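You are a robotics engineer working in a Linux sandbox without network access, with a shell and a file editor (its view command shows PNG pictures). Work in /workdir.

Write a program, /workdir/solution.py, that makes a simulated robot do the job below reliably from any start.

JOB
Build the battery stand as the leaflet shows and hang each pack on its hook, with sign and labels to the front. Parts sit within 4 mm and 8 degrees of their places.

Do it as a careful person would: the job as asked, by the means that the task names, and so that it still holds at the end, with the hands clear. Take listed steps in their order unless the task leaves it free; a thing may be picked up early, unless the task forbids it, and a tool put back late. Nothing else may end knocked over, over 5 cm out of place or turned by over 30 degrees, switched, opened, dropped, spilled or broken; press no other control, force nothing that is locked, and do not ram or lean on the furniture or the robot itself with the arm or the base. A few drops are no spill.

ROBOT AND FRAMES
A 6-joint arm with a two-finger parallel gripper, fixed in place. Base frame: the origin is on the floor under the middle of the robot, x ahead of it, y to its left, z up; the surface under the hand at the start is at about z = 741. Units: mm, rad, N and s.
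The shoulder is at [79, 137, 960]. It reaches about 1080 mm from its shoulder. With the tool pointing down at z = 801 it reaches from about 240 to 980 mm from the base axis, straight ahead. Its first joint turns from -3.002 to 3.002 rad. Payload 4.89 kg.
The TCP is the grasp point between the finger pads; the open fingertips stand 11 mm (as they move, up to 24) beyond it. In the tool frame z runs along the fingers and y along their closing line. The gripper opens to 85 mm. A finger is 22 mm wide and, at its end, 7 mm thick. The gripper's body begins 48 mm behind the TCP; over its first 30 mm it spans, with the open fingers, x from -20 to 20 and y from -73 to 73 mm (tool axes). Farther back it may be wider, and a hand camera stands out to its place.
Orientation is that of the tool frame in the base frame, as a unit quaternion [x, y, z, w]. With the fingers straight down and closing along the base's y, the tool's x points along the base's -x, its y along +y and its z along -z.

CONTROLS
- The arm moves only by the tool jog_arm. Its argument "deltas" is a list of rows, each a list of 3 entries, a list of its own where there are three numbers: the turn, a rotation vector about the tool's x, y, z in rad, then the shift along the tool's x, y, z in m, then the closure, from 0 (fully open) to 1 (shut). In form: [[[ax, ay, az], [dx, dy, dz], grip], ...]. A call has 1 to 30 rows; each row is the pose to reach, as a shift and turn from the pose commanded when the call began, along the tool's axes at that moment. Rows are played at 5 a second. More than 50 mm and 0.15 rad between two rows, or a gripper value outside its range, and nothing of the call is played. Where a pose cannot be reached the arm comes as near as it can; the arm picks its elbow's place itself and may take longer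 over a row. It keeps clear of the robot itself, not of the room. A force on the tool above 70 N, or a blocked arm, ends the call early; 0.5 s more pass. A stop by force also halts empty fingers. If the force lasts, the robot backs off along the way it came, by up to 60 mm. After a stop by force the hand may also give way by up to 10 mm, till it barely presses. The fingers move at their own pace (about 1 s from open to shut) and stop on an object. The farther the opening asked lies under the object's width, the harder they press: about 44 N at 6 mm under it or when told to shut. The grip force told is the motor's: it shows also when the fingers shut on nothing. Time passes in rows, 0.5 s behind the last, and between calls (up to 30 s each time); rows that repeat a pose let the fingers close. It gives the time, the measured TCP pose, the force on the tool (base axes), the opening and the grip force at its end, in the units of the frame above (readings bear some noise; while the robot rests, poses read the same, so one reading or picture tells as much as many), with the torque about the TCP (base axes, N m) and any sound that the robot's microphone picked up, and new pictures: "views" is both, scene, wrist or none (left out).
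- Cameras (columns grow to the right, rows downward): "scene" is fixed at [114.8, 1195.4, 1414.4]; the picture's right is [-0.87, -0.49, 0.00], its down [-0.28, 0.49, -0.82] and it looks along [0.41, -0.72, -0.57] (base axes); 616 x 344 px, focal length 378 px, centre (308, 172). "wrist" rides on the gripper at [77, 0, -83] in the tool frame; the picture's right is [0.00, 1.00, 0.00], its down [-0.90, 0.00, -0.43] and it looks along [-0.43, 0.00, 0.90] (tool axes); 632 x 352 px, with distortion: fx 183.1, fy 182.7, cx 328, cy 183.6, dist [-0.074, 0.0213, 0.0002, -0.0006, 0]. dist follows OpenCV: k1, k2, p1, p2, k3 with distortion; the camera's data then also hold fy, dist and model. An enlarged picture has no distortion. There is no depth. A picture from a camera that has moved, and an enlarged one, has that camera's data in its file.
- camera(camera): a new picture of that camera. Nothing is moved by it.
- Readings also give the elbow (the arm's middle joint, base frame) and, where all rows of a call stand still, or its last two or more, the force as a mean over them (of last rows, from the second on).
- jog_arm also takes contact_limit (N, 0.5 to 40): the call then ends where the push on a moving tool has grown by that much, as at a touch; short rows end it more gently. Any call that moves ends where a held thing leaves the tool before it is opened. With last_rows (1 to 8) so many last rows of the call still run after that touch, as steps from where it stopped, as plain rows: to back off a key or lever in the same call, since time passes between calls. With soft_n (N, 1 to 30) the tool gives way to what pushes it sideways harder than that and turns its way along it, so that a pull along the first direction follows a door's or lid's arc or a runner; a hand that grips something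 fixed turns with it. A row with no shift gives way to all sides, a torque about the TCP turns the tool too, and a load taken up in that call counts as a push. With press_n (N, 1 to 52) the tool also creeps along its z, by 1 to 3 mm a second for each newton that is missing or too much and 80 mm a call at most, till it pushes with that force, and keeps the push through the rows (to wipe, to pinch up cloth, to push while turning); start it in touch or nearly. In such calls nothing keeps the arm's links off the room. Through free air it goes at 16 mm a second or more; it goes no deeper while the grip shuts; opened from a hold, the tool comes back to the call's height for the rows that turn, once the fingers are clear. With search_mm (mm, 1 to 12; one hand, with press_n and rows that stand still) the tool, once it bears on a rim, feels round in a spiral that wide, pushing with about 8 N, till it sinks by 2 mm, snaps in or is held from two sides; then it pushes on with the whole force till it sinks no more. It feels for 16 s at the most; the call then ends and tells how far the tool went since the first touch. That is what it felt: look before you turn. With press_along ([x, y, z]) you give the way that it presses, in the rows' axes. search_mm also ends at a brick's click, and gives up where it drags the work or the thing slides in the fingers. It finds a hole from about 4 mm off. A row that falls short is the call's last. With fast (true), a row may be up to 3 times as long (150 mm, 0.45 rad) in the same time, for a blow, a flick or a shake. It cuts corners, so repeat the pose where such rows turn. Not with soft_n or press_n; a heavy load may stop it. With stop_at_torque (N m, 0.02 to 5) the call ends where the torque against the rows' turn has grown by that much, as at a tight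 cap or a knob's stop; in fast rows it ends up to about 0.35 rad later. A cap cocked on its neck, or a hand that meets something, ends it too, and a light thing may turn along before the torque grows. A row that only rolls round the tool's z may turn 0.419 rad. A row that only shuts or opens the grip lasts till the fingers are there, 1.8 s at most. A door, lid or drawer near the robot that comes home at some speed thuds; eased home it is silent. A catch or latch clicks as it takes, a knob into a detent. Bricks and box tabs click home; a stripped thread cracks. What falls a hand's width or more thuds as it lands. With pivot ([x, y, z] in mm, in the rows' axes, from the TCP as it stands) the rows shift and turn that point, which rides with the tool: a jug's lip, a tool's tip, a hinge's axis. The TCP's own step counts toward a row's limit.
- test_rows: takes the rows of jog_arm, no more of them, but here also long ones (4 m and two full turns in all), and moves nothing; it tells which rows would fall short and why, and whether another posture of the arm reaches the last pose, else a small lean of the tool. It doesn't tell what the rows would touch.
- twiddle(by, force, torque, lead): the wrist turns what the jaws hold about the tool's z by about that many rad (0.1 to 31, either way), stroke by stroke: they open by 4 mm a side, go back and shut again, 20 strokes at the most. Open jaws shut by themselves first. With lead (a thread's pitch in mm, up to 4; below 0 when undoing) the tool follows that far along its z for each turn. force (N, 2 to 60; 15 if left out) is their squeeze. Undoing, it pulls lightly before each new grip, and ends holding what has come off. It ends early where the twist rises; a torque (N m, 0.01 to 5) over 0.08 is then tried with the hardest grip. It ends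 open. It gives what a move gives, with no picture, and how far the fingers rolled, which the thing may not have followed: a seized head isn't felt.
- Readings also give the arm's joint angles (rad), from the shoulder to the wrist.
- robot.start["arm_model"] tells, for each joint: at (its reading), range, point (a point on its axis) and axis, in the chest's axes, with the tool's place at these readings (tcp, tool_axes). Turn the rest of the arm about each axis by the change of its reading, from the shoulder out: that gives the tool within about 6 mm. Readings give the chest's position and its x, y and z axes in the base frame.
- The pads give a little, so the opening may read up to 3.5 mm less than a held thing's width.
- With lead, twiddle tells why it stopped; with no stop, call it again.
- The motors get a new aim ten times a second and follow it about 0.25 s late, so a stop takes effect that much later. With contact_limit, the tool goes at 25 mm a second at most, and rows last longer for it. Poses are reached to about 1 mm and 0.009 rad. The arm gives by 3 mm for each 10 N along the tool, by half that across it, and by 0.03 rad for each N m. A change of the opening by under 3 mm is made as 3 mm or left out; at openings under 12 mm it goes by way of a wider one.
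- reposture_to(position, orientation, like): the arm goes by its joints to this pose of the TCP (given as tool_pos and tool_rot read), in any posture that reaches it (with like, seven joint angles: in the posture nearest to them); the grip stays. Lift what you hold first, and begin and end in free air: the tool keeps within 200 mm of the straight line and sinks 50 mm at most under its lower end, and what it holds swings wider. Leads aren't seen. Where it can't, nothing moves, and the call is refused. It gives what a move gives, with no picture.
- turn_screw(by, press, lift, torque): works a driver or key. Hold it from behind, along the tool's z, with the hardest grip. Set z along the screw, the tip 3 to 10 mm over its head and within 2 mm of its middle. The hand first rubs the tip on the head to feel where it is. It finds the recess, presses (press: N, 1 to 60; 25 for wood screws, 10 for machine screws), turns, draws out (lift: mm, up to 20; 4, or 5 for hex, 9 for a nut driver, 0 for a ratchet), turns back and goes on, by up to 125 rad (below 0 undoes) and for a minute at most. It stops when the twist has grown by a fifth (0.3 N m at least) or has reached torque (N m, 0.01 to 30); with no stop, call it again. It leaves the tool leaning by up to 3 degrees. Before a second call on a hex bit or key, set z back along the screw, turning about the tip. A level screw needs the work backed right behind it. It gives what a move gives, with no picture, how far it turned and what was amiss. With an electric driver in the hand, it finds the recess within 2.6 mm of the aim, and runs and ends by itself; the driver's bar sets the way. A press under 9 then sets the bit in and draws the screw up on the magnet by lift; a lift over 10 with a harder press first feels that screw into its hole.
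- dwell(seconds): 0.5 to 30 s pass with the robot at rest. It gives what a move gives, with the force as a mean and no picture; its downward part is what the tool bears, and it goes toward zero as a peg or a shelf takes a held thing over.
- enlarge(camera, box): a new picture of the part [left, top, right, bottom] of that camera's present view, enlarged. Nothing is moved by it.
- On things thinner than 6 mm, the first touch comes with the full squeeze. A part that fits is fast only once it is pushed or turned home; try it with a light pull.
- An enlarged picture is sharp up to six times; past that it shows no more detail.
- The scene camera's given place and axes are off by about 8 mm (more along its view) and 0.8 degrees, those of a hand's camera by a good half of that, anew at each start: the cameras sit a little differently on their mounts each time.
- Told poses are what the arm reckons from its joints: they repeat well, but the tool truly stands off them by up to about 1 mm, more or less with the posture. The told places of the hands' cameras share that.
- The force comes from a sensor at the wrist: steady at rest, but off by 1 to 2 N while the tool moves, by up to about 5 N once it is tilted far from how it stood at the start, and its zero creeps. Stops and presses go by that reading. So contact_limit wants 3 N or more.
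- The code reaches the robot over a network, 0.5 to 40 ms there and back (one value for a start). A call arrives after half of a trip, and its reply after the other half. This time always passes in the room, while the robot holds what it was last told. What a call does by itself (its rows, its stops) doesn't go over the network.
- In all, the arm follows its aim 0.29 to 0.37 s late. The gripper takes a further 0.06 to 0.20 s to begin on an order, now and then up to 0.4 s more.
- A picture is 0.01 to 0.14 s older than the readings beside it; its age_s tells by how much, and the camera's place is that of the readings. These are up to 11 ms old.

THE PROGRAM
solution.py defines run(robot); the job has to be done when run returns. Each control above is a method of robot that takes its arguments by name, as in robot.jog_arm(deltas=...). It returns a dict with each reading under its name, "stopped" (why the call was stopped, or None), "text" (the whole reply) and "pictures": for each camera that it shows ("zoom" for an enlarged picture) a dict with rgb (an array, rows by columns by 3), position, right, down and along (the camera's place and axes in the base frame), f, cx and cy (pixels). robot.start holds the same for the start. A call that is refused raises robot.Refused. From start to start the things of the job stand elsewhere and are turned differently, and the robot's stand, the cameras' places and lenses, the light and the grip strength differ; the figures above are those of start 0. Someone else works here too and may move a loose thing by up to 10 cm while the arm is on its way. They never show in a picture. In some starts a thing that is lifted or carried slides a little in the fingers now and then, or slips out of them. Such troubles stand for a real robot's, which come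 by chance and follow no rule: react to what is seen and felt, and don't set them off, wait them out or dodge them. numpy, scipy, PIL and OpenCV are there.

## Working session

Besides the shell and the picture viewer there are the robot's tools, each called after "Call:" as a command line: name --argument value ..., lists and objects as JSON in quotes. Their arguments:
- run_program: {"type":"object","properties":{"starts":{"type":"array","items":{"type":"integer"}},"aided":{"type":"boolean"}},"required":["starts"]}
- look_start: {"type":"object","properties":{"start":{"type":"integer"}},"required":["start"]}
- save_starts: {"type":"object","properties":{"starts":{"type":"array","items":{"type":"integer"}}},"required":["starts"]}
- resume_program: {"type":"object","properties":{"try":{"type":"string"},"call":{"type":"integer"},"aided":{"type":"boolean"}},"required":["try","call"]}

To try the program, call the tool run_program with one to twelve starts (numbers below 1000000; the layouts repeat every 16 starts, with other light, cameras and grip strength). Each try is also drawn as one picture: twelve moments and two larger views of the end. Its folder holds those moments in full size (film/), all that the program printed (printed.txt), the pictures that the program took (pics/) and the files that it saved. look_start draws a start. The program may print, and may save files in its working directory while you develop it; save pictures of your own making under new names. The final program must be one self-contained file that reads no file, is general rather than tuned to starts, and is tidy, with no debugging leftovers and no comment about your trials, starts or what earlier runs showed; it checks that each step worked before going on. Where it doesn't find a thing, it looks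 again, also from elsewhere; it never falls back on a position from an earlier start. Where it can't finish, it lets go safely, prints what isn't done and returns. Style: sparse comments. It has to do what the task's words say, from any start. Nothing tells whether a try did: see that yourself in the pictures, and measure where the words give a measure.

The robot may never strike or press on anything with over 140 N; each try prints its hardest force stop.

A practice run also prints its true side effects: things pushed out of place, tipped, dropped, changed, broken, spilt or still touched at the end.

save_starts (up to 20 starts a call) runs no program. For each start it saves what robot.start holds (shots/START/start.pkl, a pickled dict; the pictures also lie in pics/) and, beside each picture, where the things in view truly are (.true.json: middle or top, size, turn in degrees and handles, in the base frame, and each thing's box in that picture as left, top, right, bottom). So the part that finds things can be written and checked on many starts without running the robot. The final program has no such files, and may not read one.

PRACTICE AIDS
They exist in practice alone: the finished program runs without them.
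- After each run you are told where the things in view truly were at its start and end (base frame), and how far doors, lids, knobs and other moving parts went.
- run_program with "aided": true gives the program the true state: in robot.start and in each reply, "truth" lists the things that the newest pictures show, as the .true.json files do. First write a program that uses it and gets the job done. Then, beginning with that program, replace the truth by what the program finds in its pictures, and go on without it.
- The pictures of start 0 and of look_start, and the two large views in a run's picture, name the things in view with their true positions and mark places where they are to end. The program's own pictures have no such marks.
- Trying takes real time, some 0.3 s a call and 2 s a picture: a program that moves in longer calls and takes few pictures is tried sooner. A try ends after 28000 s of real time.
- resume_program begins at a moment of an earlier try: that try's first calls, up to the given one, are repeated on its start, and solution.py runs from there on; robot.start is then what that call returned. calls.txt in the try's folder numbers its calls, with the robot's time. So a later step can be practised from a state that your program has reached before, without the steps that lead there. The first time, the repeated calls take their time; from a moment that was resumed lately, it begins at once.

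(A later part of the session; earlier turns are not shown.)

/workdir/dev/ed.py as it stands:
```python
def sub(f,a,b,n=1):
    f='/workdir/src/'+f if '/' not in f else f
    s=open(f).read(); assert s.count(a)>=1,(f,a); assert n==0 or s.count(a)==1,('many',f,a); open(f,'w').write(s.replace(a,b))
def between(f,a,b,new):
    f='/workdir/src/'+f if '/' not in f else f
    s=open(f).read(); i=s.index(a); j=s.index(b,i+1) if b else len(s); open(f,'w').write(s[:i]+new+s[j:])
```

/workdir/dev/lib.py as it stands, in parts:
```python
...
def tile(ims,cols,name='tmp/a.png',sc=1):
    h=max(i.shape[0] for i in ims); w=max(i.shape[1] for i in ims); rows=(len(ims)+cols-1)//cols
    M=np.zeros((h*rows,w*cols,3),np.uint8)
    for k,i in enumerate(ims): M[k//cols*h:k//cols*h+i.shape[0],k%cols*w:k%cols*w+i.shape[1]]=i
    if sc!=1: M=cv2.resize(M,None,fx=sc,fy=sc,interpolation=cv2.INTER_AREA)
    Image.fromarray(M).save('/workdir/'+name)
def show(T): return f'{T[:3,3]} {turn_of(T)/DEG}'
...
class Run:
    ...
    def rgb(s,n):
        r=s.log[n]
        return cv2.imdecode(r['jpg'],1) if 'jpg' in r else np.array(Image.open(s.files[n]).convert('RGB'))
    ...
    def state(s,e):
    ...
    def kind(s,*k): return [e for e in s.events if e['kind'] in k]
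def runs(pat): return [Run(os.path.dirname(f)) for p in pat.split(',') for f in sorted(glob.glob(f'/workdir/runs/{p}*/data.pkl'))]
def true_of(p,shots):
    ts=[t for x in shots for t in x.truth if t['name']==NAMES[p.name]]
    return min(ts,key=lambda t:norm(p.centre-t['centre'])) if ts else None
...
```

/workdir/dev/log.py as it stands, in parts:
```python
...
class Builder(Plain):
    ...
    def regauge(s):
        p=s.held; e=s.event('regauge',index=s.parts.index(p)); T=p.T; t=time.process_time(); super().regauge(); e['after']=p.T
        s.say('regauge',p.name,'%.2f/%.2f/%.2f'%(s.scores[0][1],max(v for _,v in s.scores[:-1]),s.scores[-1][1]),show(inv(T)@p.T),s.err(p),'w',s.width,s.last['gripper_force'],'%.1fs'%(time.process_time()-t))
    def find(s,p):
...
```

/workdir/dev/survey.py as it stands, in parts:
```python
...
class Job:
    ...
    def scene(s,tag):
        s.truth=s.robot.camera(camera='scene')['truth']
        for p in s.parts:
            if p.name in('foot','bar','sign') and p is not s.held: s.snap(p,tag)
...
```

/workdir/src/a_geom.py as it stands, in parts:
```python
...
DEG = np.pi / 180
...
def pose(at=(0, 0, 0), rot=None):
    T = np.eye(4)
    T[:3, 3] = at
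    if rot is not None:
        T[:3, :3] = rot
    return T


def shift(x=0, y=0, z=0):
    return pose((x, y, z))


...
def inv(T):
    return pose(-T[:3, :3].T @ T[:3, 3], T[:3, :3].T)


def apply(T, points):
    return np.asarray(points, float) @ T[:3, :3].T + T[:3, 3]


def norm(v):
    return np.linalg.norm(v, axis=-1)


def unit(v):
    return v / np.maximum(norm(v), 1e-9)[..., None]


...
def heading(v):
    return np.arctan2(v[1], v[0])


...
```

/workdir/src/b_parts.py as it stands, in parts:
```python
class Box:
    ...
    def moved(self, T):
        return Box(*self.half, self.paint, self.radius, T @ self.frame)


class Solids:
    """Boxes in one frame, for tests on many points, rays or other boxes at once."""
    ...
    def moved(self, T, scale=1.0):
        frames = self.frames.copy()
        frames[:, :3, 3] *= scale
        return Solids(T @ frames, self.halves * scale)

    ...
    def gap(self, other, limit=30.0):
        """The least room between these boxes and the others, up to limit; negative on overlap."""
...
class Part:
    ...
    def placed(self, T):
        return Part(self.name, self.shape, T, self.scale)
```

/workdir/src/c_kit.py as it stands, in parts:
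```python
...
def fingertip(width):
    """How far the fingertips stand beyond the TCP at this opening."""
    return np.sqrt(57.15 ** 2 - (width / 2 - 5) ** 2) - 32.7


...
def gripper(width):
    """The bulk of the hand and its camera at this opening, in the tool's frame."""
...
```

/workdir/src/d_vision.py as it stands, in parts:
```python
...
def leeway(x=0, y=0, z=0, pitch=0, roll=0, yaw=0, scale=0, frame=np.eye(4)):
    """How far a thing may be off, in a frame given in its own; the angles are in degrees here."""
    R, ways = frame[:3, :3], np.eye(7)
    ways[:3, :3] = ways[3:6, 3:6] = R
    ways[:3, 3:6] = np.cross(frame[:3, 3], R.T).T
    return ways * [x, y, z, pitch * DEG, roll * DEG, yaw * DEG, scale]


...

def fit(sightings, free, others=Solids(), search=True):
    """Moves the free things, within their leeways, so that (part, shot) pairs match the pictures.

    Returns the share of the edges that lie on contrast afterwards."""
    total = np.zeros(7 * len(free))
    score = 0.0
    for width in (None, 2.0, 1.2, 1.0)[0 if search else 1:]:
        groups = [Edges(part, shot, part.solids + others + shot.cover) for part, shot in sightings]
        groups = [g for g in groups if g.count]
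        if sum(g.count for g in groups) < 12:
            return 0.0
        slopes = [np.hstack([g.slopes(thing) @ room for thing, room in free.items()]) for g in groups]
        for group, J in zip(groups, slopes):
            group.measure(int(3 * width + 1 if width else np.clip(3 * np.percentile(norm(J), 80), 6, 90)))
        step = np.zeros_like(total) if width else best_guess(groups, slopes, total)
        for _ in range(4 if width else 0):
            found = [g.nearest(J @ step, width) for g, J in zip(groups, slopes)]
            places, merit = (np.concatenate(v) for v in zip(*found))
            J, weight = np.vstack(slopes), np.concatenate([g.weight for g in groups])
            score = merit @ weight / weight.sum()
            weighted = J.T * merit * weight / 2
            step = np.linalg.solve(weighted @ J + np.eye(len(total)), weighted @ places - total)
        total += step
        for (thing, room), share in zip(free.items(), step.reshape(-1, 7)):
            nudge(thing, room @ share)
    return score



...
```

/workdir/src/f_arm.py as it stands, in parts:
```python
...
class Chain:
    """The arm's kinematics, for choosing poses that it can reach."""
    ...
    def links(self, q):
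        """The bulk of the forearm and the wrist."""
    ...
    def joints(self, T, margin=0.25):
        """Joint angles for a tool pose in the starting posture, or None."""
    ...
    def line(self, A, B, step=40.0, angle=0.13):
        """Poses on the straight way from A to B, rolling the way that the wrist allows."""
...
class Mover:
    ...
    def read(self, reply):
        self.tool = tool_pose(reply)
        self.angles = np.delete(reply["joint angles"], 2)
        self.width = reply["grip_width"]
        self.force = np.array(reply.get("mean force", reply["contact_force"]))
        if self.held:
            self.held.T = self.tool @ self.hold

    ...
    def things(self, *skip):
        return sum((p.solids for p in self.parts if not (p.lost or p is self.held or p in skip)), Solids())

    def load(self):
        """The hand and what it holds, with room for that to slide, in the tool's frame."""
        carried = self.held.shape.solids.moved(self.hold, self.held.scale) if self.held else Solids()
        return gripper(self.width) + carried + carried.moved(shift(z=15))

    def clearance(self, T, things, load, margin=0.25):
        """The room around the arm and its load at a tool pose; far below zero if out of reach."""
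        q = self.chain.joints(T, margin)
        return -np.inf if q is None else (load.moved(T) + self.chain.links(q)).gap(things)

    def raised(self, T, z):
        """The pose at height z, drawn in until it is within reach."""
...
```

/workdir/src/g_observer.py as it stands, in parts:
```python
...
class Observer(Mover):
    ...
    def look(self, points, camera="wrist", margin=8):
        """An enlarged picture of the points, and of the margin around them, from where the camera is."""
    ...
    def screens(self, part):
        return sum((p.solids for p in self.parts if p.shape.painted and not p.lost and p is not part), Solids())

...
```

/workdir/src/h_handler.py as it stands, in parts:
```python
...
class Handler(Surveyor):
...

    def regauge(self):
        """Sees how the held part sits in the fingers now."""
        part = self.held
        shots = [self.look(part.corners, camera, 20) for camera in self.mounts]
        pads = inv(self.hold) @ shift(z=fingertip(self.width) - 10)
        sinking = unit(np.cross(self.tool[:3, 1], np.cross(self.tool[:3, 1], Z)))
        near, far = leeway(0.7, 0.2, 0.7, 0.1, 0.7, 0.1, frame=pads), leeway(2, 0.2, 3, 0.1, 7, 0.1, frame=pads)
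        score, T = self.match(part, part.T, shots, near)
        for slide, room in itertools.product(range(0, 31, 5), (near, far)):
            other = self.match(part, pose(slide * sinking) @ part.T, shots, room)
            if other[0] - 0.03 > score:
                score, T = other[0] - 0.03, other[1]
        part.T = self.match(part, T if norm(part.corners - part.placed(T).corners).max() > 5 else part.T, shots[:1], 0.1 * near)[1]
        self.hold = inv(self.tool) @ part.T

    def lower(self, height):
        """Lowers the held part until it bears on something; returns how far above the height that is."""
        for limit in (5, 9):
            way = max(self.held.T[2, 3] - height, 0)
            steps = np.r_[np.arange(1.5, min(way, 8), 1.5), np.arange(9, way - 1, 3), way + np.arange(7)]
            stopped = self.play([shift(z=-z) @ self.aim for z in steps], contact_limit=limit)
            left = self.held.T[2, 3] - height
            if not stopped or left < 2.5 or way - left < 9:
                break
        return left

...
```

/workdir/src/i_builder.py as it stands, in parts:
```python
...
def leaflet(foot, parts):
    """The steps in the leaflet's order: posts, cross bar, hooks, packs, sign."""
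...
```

```bash
cd /workdir && python3 - <<'E'
exec(open('/workdir/dev/ed.py').read())
sub('d_vision.py','def fit(sightings, free, others=Solids(), search=True):','def fit(sightings, free, others=Solids(), search=True, trust=0.5):')
sub('d_vision.py','J.T * merit * weight / 2','J.T * merit * weight * trust')
E
cat > dev/t_regauge.py <<'E'
exec(open('dev/lib.py').read())
np.set_printoptions(precision=1)
def cases(pat):
  for R in runs(pat):
    last=None
    for k,e in enumerate(R.events):
        if e['kind']!='regauge':
            if e['held'] is None: last=None
            continue
        if last==e['index']: continue
        last=e['index']; B=R.state(e); p=B.held; shots=[B.look(),B.look()]; t=true_of(p,shots)
        if t: yield R,e,B,p,shots,t
def estimate(self,shots,trust=.05,m1=.02,m2=.05,verbose=False):
    part=self.held; others=self.screens(part); scene=self.mounts['scene']; T0=scene.T
    pads = inv(self.hold) @ shift(z=fingertip(self.width) - 10)
    sinking = unit(np.cross(self.tool[:3, 1], np.cross(self.tool[:3, 1], Z)))
    fits=[]
    for slide,loose in [(s,0) for s in range(0,31,3)]+[(s,1) for s in(0,6,14,22)]:
        g=part.placed(pose(slide*sinking)@part.T); scene.T=T0
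        room=leeway(1,.4,2,.2,5,.2,frame=pads) if loose else leeway(.3,.4,.7,.2,.25,.2,frame=pads)
        sc=fit([(g,x) for x in shots],{g:room,scene:leeway(1,1)},others,True,trust)
        fits.append((sc-m1*(slide>0)-m2*loose,g.T))
    scene.T=T0
    if verbose: print(np.round(100*np.array([f[0] for f in fits])).astype(int))
    return max(fits,key=lambda f:f[0])[1]
if __name__=='__main__':
  rng=np.random.default_rng(1); res={}
  for R,e,B,p,shots,t in cases(sys.argv[1]):
    T0=p.T; d0=(p.centre-t['centre'])@B.tool[:3,:3]; still=norm(d0)<2.5; key=p.name.split()[-1]
    if still: res.setdefault((key,'prior'),[]).append(np.r_[d0,np.arccos(min(1,p.T[2,2]))/DEG-t['tilt']])
    for mode in(['real','slid'] if still else ['real']):
        s=rng.uniform(3,20 if key in('post','pack','sign') else 10)*(mode=='slid'); p.T=shift(z=s)@T0; B.hold=inv(B.tool)@p.T
        T=estimate(B,shots,float(sys.argv[2])); d=np.r_[(p.placed(T).centre-t['centre'])@B.tool[:3,:3],np.arccos(min(1,T[2,2]))/DEG-t['tilt']]
        res.setdefault((key,mode if still else 'slid'),[]).append(d)
        if norm(d[:3])>2.8: print(R.name,e['call'],p.name,mode,'%.1f'%s,d0,d,end=' '); estimate(B,shots,float(sys.argv[2]),verbose=True)
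  for k,v in sorted(res.items()): v=np.array(v); print(k,len(v),'mean',v.mean(0),'sd',v.std(0))
E
export OMP_NUM_THREADS=1; (time python3 dev/t_regauge.py 013_start1,014 .05 > tmp/r1.txt 2>&1) 2>&1 | grep real & python3 dev/t_regauge.py 013_start1,014 .3 > tmp/r2.txt 2>&1; wait; cat tmp/r1.txt; tail -15 tmp/r2.txt
```

```text
real	1m54.476s
013/1 274 orange pack real 0.0 [  0.1   0.8 -11.2] [2.  0.9 3.6 0.2] [62 65 70 68 73 73 70 65 63 61 58 58 66 71 59]
014/12 538 sign slid 11.7 [ 0.8 -0.4 -0.1] [ 0.6 -0.4  2.9  0. ] [34 36 43 68 71 72 68 47 40 36 35 28 66 68 66]
014/14 230 hook slid 7.5 [-0.9 -0.4 -0.9] [ 1.  -0.6 -4.4  2. ] [15 20 37 37 16 12 16 14 12 12 11 42 42 35 14]
014/14 275 hook slid 8.8 [-0.8  0.1 -0.1] [ 1.2  0.  -4.1  1. ] [15 16 21 36 14 15 10  9  7 10  8 36 29 26  2]
014/4 423 orange pack slid 8.0 [ 0.   0.8 -1. ] [0.5 0.8 3.  0.1] [46 44 49 55 60 51 47 47 44 42 43 43 47 54 44]
014/7 175 cross bar slid 5.0 [-0.4 -0.5  0.2] [-0.4  4.5  0.3 -0.9] [17  7  7  6  5  2  4  6  5  5  7 14  3  1  5]
014/7 258 hook slid 9.3 [ 0.4 -0.3  0.5] [ 1.8 -0.4 -4.2 -0.1] [19 22 35 36 19 22 17 15 16 15 12 43 41 38 12]
('bar', 'prior') 11 mean [ 0.1  0.1 -0.1  0. ] sd [0.5 0.5 0.7 0.4]
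('bar', 'real') 11 mean [0.1 0.1 0.1 0. ] sd [0.5 0.5 0.6 0.4]
('bar', 'slid') 11 mean [0.1 0.5 0.2 0. ] sd [0.5 1.3 0.7 0.4]
('hook', 'prior') 31 mean [-0.  -0.1  0.2 -0.6] sd [0.4 0.4 0.6 0.5]
('hook', 'real') 31 mean [-0.1 -0.1  0.1 -0.5] sd [0.4 0.5 0.5 0.6]
('hook', 'slid') 33 mean [ 0.1 -0.1 -0.4 -0.4] sd [0.6 0.5 1.4 0.9]
('pack', 'prior') 28 mean [-0.  -0.1 -0.2 -0. ] sd [0.6 0.5 0.6 0.3]
('pack', 'real') 28 mean [-0.  -0.1  0.   0. ] sd [0.5 0.6 0.7 0.3]
('pack', 'slid') 30 mean [ 0.  -0.   0.4  0.1] sd [0.6 0.6 1.2 0.3]
('post', 'prior') 24 mean [-0.1  0.1 -0.4  0.1] sd [0.6 0.6 0.6 0.4]
('post', 'real') 24 mean [-0.1  0.1 -0.4  0.1] sd [0.6 0.6 0.6 0.3]
('post', 'slid') 26 mean [-0.1  0.1 -0.3  0.1] sd [0.6 0.6 0.7 0.3]
('sign', 'prior') 10 mean [-0.   0.   0.3  0.2] sd [0.6 0.4 0.7 0.1]
('sign', 'real') 10 mean [0.1 0.  0.5 0.2] sd [0.5 0.4 0.6 0.1]
('sign', 'slid') 10 mean [0.  0.  1.4 0.2] sd [0.5 0.4 1.1 0.1]
('bar', 'prior') 11 mean [ 0.1  0.1 -0.1  0. ] sd [0.5 0.5 0.7 0.4]
('bar', 'real') 11 mean [-0.   0.   0.1  0.1] sd [0.5 0.5 0.7 0.4]
('bar', 'slid') 11 mean [-0.   0.5  0.3  0. ] sd [0.4 1.3 0.7 0.4]
('hook', 'prior') 31 mean [-0.  -0.1  0.2 -0.6] sd [0.4 0.4 0.6 0.5]
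('hook', 'real') 31 mean [-0.2 -0.2  0.  -0.6] sd [0.4 0.5 0.5 0.5]
('hook', 'slid') 33 mean [-0.1 -0.2 -0.1 -0.5] sd [0.5 0.5 0.7 0.7]
('pack', 'prior') 28 mean [-0.  -0.1 -0.2 -0. ] sd [0.6 0.5 0.6 0.3]
('pack', 'real') 28 mean [-0.1 -0.1 -0.1  0.1] sd [0.5 0.5 0.6 0.3]
('pack', 'slid') 30 mean [-0.1 -0.1 -0.2  0.1] sd [0.5 0.6 1.2 0.3]
('post', 'prior') 24 mean [-0.1  0.1 -0.4  0.1] sd [0.6 0.6 0.6 0.4]
('post', 'real') 24 mean [-0.2  0.  -0.3  0.1] sd [0.6 0.5 0.6 0.4]
('post', 'slid') 26 mean [-0.2  0.  -0.3  0.1] sd [0.6 0.5 0.6 0.4]
('sign', 'prior') 10 mean [-0.   0.   0.3  0.2] sd [0.6 0.4 0.7 0.1]
('sign', 'real') 10 mean [ 0.  -0.1  0.6  0.2] sd [0.5 0.4 0.6 0.1]
('sign', 'slid') 10 mean [ 0.1 -0.   1.6  0.2] sd [0.5 0.4 1.7 0.1]
```

```bash
cd /workdir && python3 - <<'E'
exec(open('/workdir/dev/ed.py').read())
between('h_handler.py','    def regauge(','    def lower(','''    def regauge(self):
        """Sees how the held part sits in the fingers now: as before, slid down, or turned between them."""
        part, scene, closing = self.held, self.mounts["scene"], self.tool[:3, 1]
        shots = [self.look(part.corners, camera, 20) for camera in self.mounts]
        across = unit(np.cross(Z, closing))
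        down = np.cross(across, closing)
        pads = inv(part.T) @ pose(apply(self.tool, Z * (fingertip(self.width) - 10)), np.c_[across, closing, down])
        straight, turned = leeway(0.3, 0.4, 0.7, 0.2, 0.25, 0.2, frame=pads), leeway(1, 0.4, 2, 0.2, 5, 0.2, frame=pads)
        cases = ([(slide, straight, 0.02 * (slide != 0)) for slide in range(-6, 31, 2)]
                 + [(slide, turned, 0.045) for slide in (0, 6, 14, 22)] + [(0, 0.4 * turned, 0.02)])
        fits, others, calibrated = [], self.screens(part), scene.T
        for slide, room, handicap in cases:
            guess = part.placed(pose(slide * down) @ part.T)
            score = fit([(guess, shot) for shot in shots], {guess: room, scene: leeway(1, 1)}, others, trust=0.2)
            fits.append((score - handicap, guess.T))
            scene.T = calibrated
        part.T = max(fits, key=lambda f: f[0])[1]
        self.hold = inv(self.tool) @ part.T

''')
sub('/workdir/dev/log.py',"'%.2f/%.2f/%.2f'%(s.scores[0][1],max(v for _,v in s.scores[:-1]),s.scores[-1][1]),","")
E
cat > tmp/t.py <<'E'
exec(open('dev/lib.py').read())
R=Run('014_start13'); st=pickle.load(open('shots/13/start.pkl','rb'))
e=R.kind('measure')[2]; B=R.state(e); B.chain=Chain(st); foot=B.parts[2]; step=leaflet(foot,B.parts)[0]
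G=step.place()@shift(z=step.depth+30)@inv(B.hold)
th,ld=B.things(),B.load(); print(B.chain.joints(B.tool),B.chain.joints(G),B.chain.range)
for rise in (60,140):
  via=[B.tool]+[B.raised(T,max(B.tool[2,3],G[2,3])+rise) for T in (B.tool,G)]+[G]; print(rise,[v[:3,3] for v in via])
  for a,b in zip(via,via[1:]):
    for T in B.chain.line(a,b,20,.2):
      c=B.clearance(T,th,ld,.1)
      if c<5: print('  ',T[:3,3],B.chain.joints(T,-.1),c)
E
python3 tmp/t.py
```

```text
[ 0.58  0.99  0.65  1.74  1.48 -0.7 ] [0.23 0.5  1.47 2.09 1.61 0.3 ] [[-2.97  2.97]
 [-1.66  1.95]
 [ 0.03  2.86]
 [-1.15  4.76]
 [-2.97  2.97]
 [-3.05  3.05]]
60 [array([701. , 609.2, 934.3]), array([ 701.  ,  609.2 , 1013.71]), array([ 706.49,  282.94, 1013.71]), array([706.49, 282.94, 953.71])]
   [ 703.58  455.67 1013.71] [ 0.44  0.67  1.03  1.79  1.55 -0.21] 4.373002158453829
   [ 703.91  436.47 1013.71] [ 0.42  0.64  1.07  1.81  1.55 -0.15] 3.6627410623614765
   [ 704.23  417.28 1013.71] [ 0.4   0.61  1.12  1.83  1.56 -0.09] 3.0120169060992907
   [ 704.55  398.09 1013.71] [ 0.37  0.59  1.16  1.85  1.57 -0.04] 2.4195419132277607
   [ 704.87  378.9  1013.71] [0.35 0.56 1.2  1.87 1.58 0.02] 1.9782203620047198
   [ 705.2   359.71 1013.71] [0.33 0.54 1.24 1.89 1.58 0.08] 1.922729764800465
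   [ 705.52  340.51 1013.71] [0.31 0.52 1.28 1.91 1.59 0.13] 1.8720227762077002
   [ 705.84  321.32 1013.71] [0.28 0.49 1.32 1.92 1.6  0.19] 1.700540686158945
   [ 706.17  302.13 1013.71] [0.26 0.47 1.35 1.94 1.6  0.25] 1.689774086822922
   [ 706.49  282.94 1013.71] [0.23 0.45 1.38 1.96 1.61 0.3 ] 1.6776042330687915
   [706.49 282.94 973.71] [0.23 0.48 1.44 2.05 1.61 0.3 ] -1.9491609623855535
   [706.49 282.94 953.71] [0.23 0.5  1.47 2.09 1.61 0.3 ] -13.704866008235014
140 [array([701. , 609.2, 934.3]), array([ 672.01,  581.64, 1093.71]), array([ 706.49,  282.94, 1093.71]), array([706.49, 282.94, 953.71])]
   [ 695.71  376.28 1093.71] [ 0.35  0.52  1.07  1.69  1.57 -0.  ] 2.6418847609949694
   [ 697.87  357.62 1093.71] [0.33 0.49 1.1  1.71 1.58 0.06] 0.21796664781538766
   [ 700.02  338.95 1093.71] [0.31 0.47 1.14 1.72 1.59 0.12] -1.7199959318410833
   [ 702.18  320.28 1093.71] [0.28 0.46 1.17 1.74 1.6  0.18] -4.177808479565954
   [ 704.33  301.61 1093.71] [0.26 0.44 1.19 1.75 1.6  0.24] -6.581578261029961
   [ 706.49  282.94 1093.71] [0.23 0.42 1.22 1.76 1.61 0.3 ] -8.933098200144855
   [ 706.49  282.94 1076.21] [0.23 0.43 1.26 1.81 1.61 0.3 ] -6.903949998217627
   [ 706.49  282.94 1058.71] [0.23 0.43 1.29 1.85 1.61 0.3 ] -4.858265903188169
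   [ 706.49  282.94 1041.21] [0.23 0.44 1.33 1.89 1.61 0.3 ] -2.8005802858241964
   [ 706.49  282.94 1023.71] [0.23 0.45 1.36 1.93 1.61 0.3 ] -0.7335917015711289
   [706.49 282.94 971.21] [0.23 0.48 1.45 2.05 1.61 0.3 ] -3.4186240931167386
   [706.49 282.94 953.71] [0.23 0.5  1.47 2.09 1.61 0.3 ] -13.70486600823502
```

```bash
cd /workdir && cat >> tmp/t.py <<'E'
print('====')
for T in (G,shift(z=60)@G,shift(z=140)@G):
    q=B.chain.joints(T); print([(p.name,round(float(ld.moved(T).gap(p.solids)),1),round(float(B.chain.links(q).gap(p.solids)),1)) for p in B.parts if p is not B.held and (ld.moved(T)+B.chain.links(q)).gap(p.solids)<25])
for R in runs('013_start1,014'):
    ts={t['name']:t for r in R.log[:40] for t in r['truth']}; B=R.state(R.kind('measure')[0]); P={p.name:p for p in B.parts}
    t=ts.get('stand leaflet'); W=P['wall'].T
    if t: print(R.name,t['size'],t['tilt'],'fb',apply(inv(P['fb'].T),t['centre']),round(t['yaw']-heading(P['fb'].T[:3,0])/DEG),'line',(t['centre']-P['fb'].T[:3,3])@W[:3,:3],round(t['yaw']-heading(W[:3,0])/DEG),'W',round(heading(W[:3,0])/DEG),'%.2f'%P['foot'].scale,'foot',apply(inv(W),P['foot'].T[:3,3])[:2],'r',apply(inv(W),[0,0,0])[:2])
E
python3 tmp/t.py | awk '/====/{f=1} f'
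```

```text
====
[('foot', 15.1, 30.0), ('leaflet', -13.7, 30.0)]
[('leaflet', 21.6, 30.0), ('wall', 23.0, 1.7)]
[('wall', 12.5, -8.9)]
013/1 [420.0, 193.0, 265.0] 0 fb [-113.34  206.66  133.99] 6 line [-83.11 220.56 133.99] -2 W -93 0.97 foot [ 13.64 -96.41] r [ 472.98 -567.75]
014/0 [420.0, 193.0, 265.0] 0 fb [-23.64 206.13 132.83] 5 line [ -4.76 207.43 132.83] 0 W -86 0.94 foot [-57.96 -69.36] r [ 416.69 -543.73]
014/12 [420.0, 193.0, 265.0] 0 fb [-38.14 219.03 132.  ] 4 line [-35.26 219.52 132.  ] 3 W -90 1.00 foot [-16.22 -47.9 ] r [ 307.53 -590.41]
014/13 [420.0, 193.0, 265.0] 0 fb [-75.01 214.46 131.88] 8 line [-38.56 223.91 131.88] -1 W -97 0.94 foot [-13.56  18.22] r [ 372.54 -558.21]
014/14 [420.0, 193.0, 265.0] 0 fb [-41.71 199.33 131.4 ] -2 line [-40.73 199.53 131.4 ] -2 W -87 0.93 foot [33.3  10.68] r [ 425.01 -567.46]
014/15 [420.0, 193.0, 265.0] 0 fb [  9.74 227.39 132.72] 1 line [  8.57 227.43 132.72] 1 W -84 0.97 foot [-37.67 -80.98] r [ 425.22 -564.11]
014/2 [420.0, 193.0, 265.0] 0 fb [ 15.7  227.14 132.86] 2 line [ 27.61 226.   132.86] -1 W -95 0.98 foot [  5.99 -53.57] r [ 299.24 -575.81]
014/3 [420.0, 193.0, 265.0] 0 fb [-40.61 224.8  132.88] -2 line [-38.88 225.11 132.88] -2 W -47 0.96 foot [  7.06 -81.56] r [-220.61 -643.12]
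014/4 [420.0, 193.0, 265.0] 0 fb [ 44.65 218.94 131.95] 1 line [ 51.39 217.45 131.95] -1 W -45 0.99 foot [ -7.62 -68.22] r [  25.14 -679.33]
014/6 [420.0, 193.0, 265.0] 0 fb [-33.1  232.14 131.85] -7 line [-61.84 226.19 131.85] 0 W -93 0.97 foot [  0.46 -57.69] r [ 250.46 -706.46]
014/7 [420.0, 193.0, 265.0] 0 fb [-67.52 227.43 133.14] -3 line [-73.44 225.59 133.14] -1 W -89 0.93 foot [-31.27 -22.03] r [ 397.21 -635.19]
014/9 [420.0, 193.0, 265.0] 0 fb [-56.97 224.95 133.2 ] -1 line [-63.81 223.11 133.2 ] 1 W -136 0.93 foot [ 10.52 -55.42] r [  96.76 -639.82]
```

View /workdir/runs/014_start13/film.png

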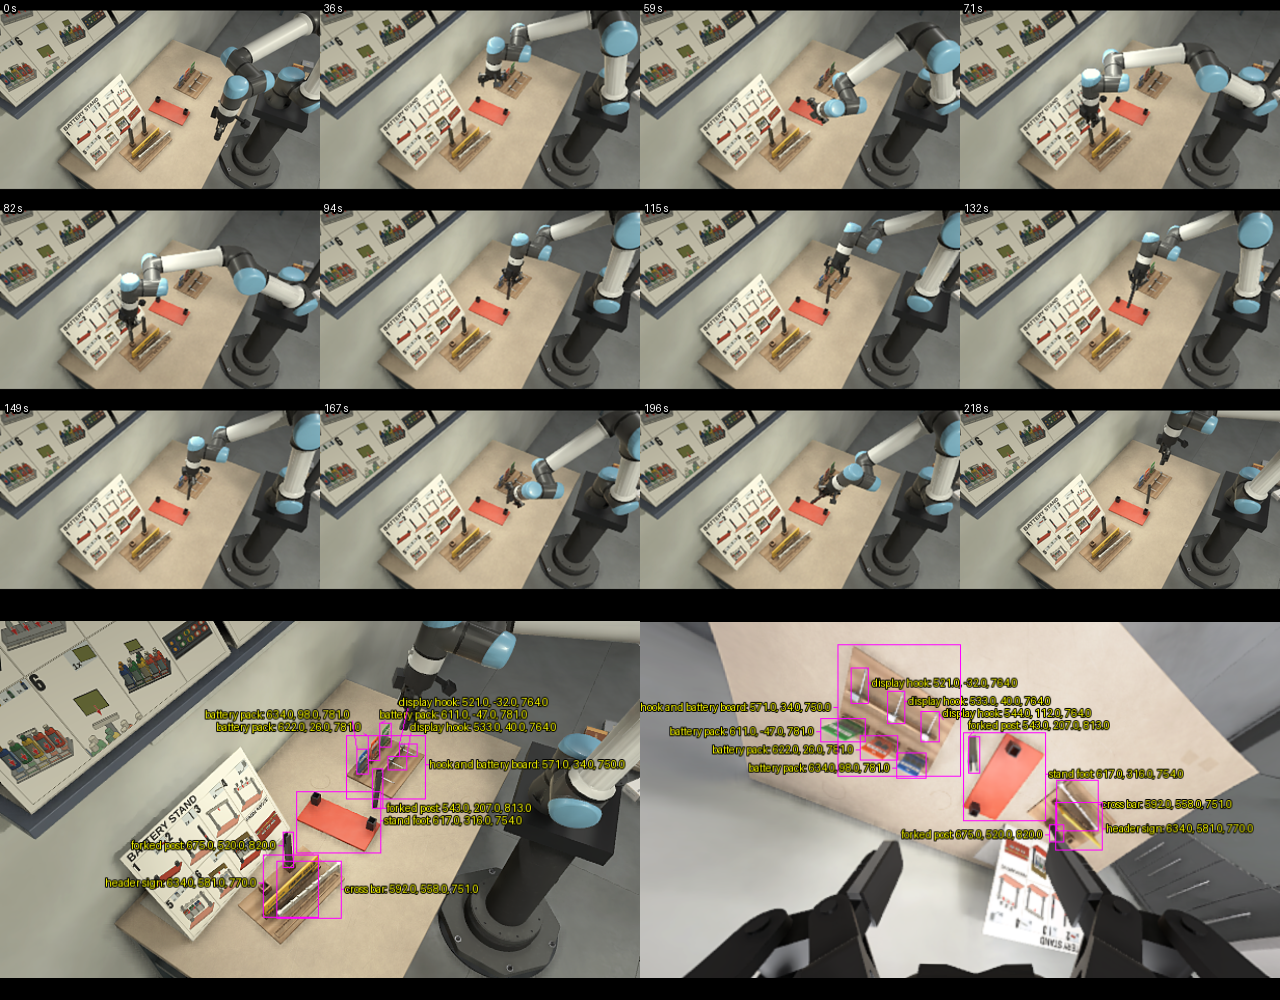

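```bash
cd /workdir && cat > tmp/t.py <<'E'
exec(open('dev/lib.py').read())
R=Run('014_start0'); st=pickle.load(open('shots/0/start.pkl','rb'))
e=[e for e in R.kind('confirm') if e['call']>322][0]; B=R.state(e); B.chain=Chain(st); p=B.parts[e['index']]
print(show(B.tool),B.width)
for z in range(0,75,10):
    T=B.tool@shift(z=z); print(z,[(q.name,round(float(gripper(B.width).moved(T).gap(q.solids)),1)) for q in B.parts if gripper(B.width).moved(T).gap(q.solids)<12])
ims=[R.rgb(n) for n in [e['first']]+e['shots']]
tile(ims,2)
E
python3 tmp/t.py; grep -n "" runs/014_start0/calls.txt | sed -n '323,333p' | cut -d: -f2; ls runs/014_start0/film
```

```text
[389.7 460.3 843. ] [-112.55  102.77   37.84] 26.5
0 []
10 []
20 [('hook', 10.0)]
30 [('hook', 7.7), ('hook', 4.5)]
40 [('hook', 7.7), ('hook', 4.5)]
50 [('hook', 7.7), ('hook', 4.5), ('hook', 11.2)]
60 [('hook', 7.7), ('hook', 4.5), ('hook', 6.4)]
70 [('foot', 6.7), ('post', 10.8), ('hook', 7.7), ('hook', 4.5), ('hook', 1.1)]
323 577.2 s jog_arm
324 584.2 s jog_arm
325 585.3 s jog_arm
326 585.3 s enlarge
327 586.5 s jog_arm
328 589.5 s jog_arm
329 591.5 s jog_arm
330 593.2 s jog_arm
331 596.7 s jog_arm
332 596.7 s enlarge
333 600.7 s jog_arm
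00_0s.png
01_48s.png
02_79s.png
03_107s.png
04_139s.png
05_179s.png
06_242s.png
07_305s.png
08_381s.png
09_476s.png
10_624s.png
11_734s.png
```

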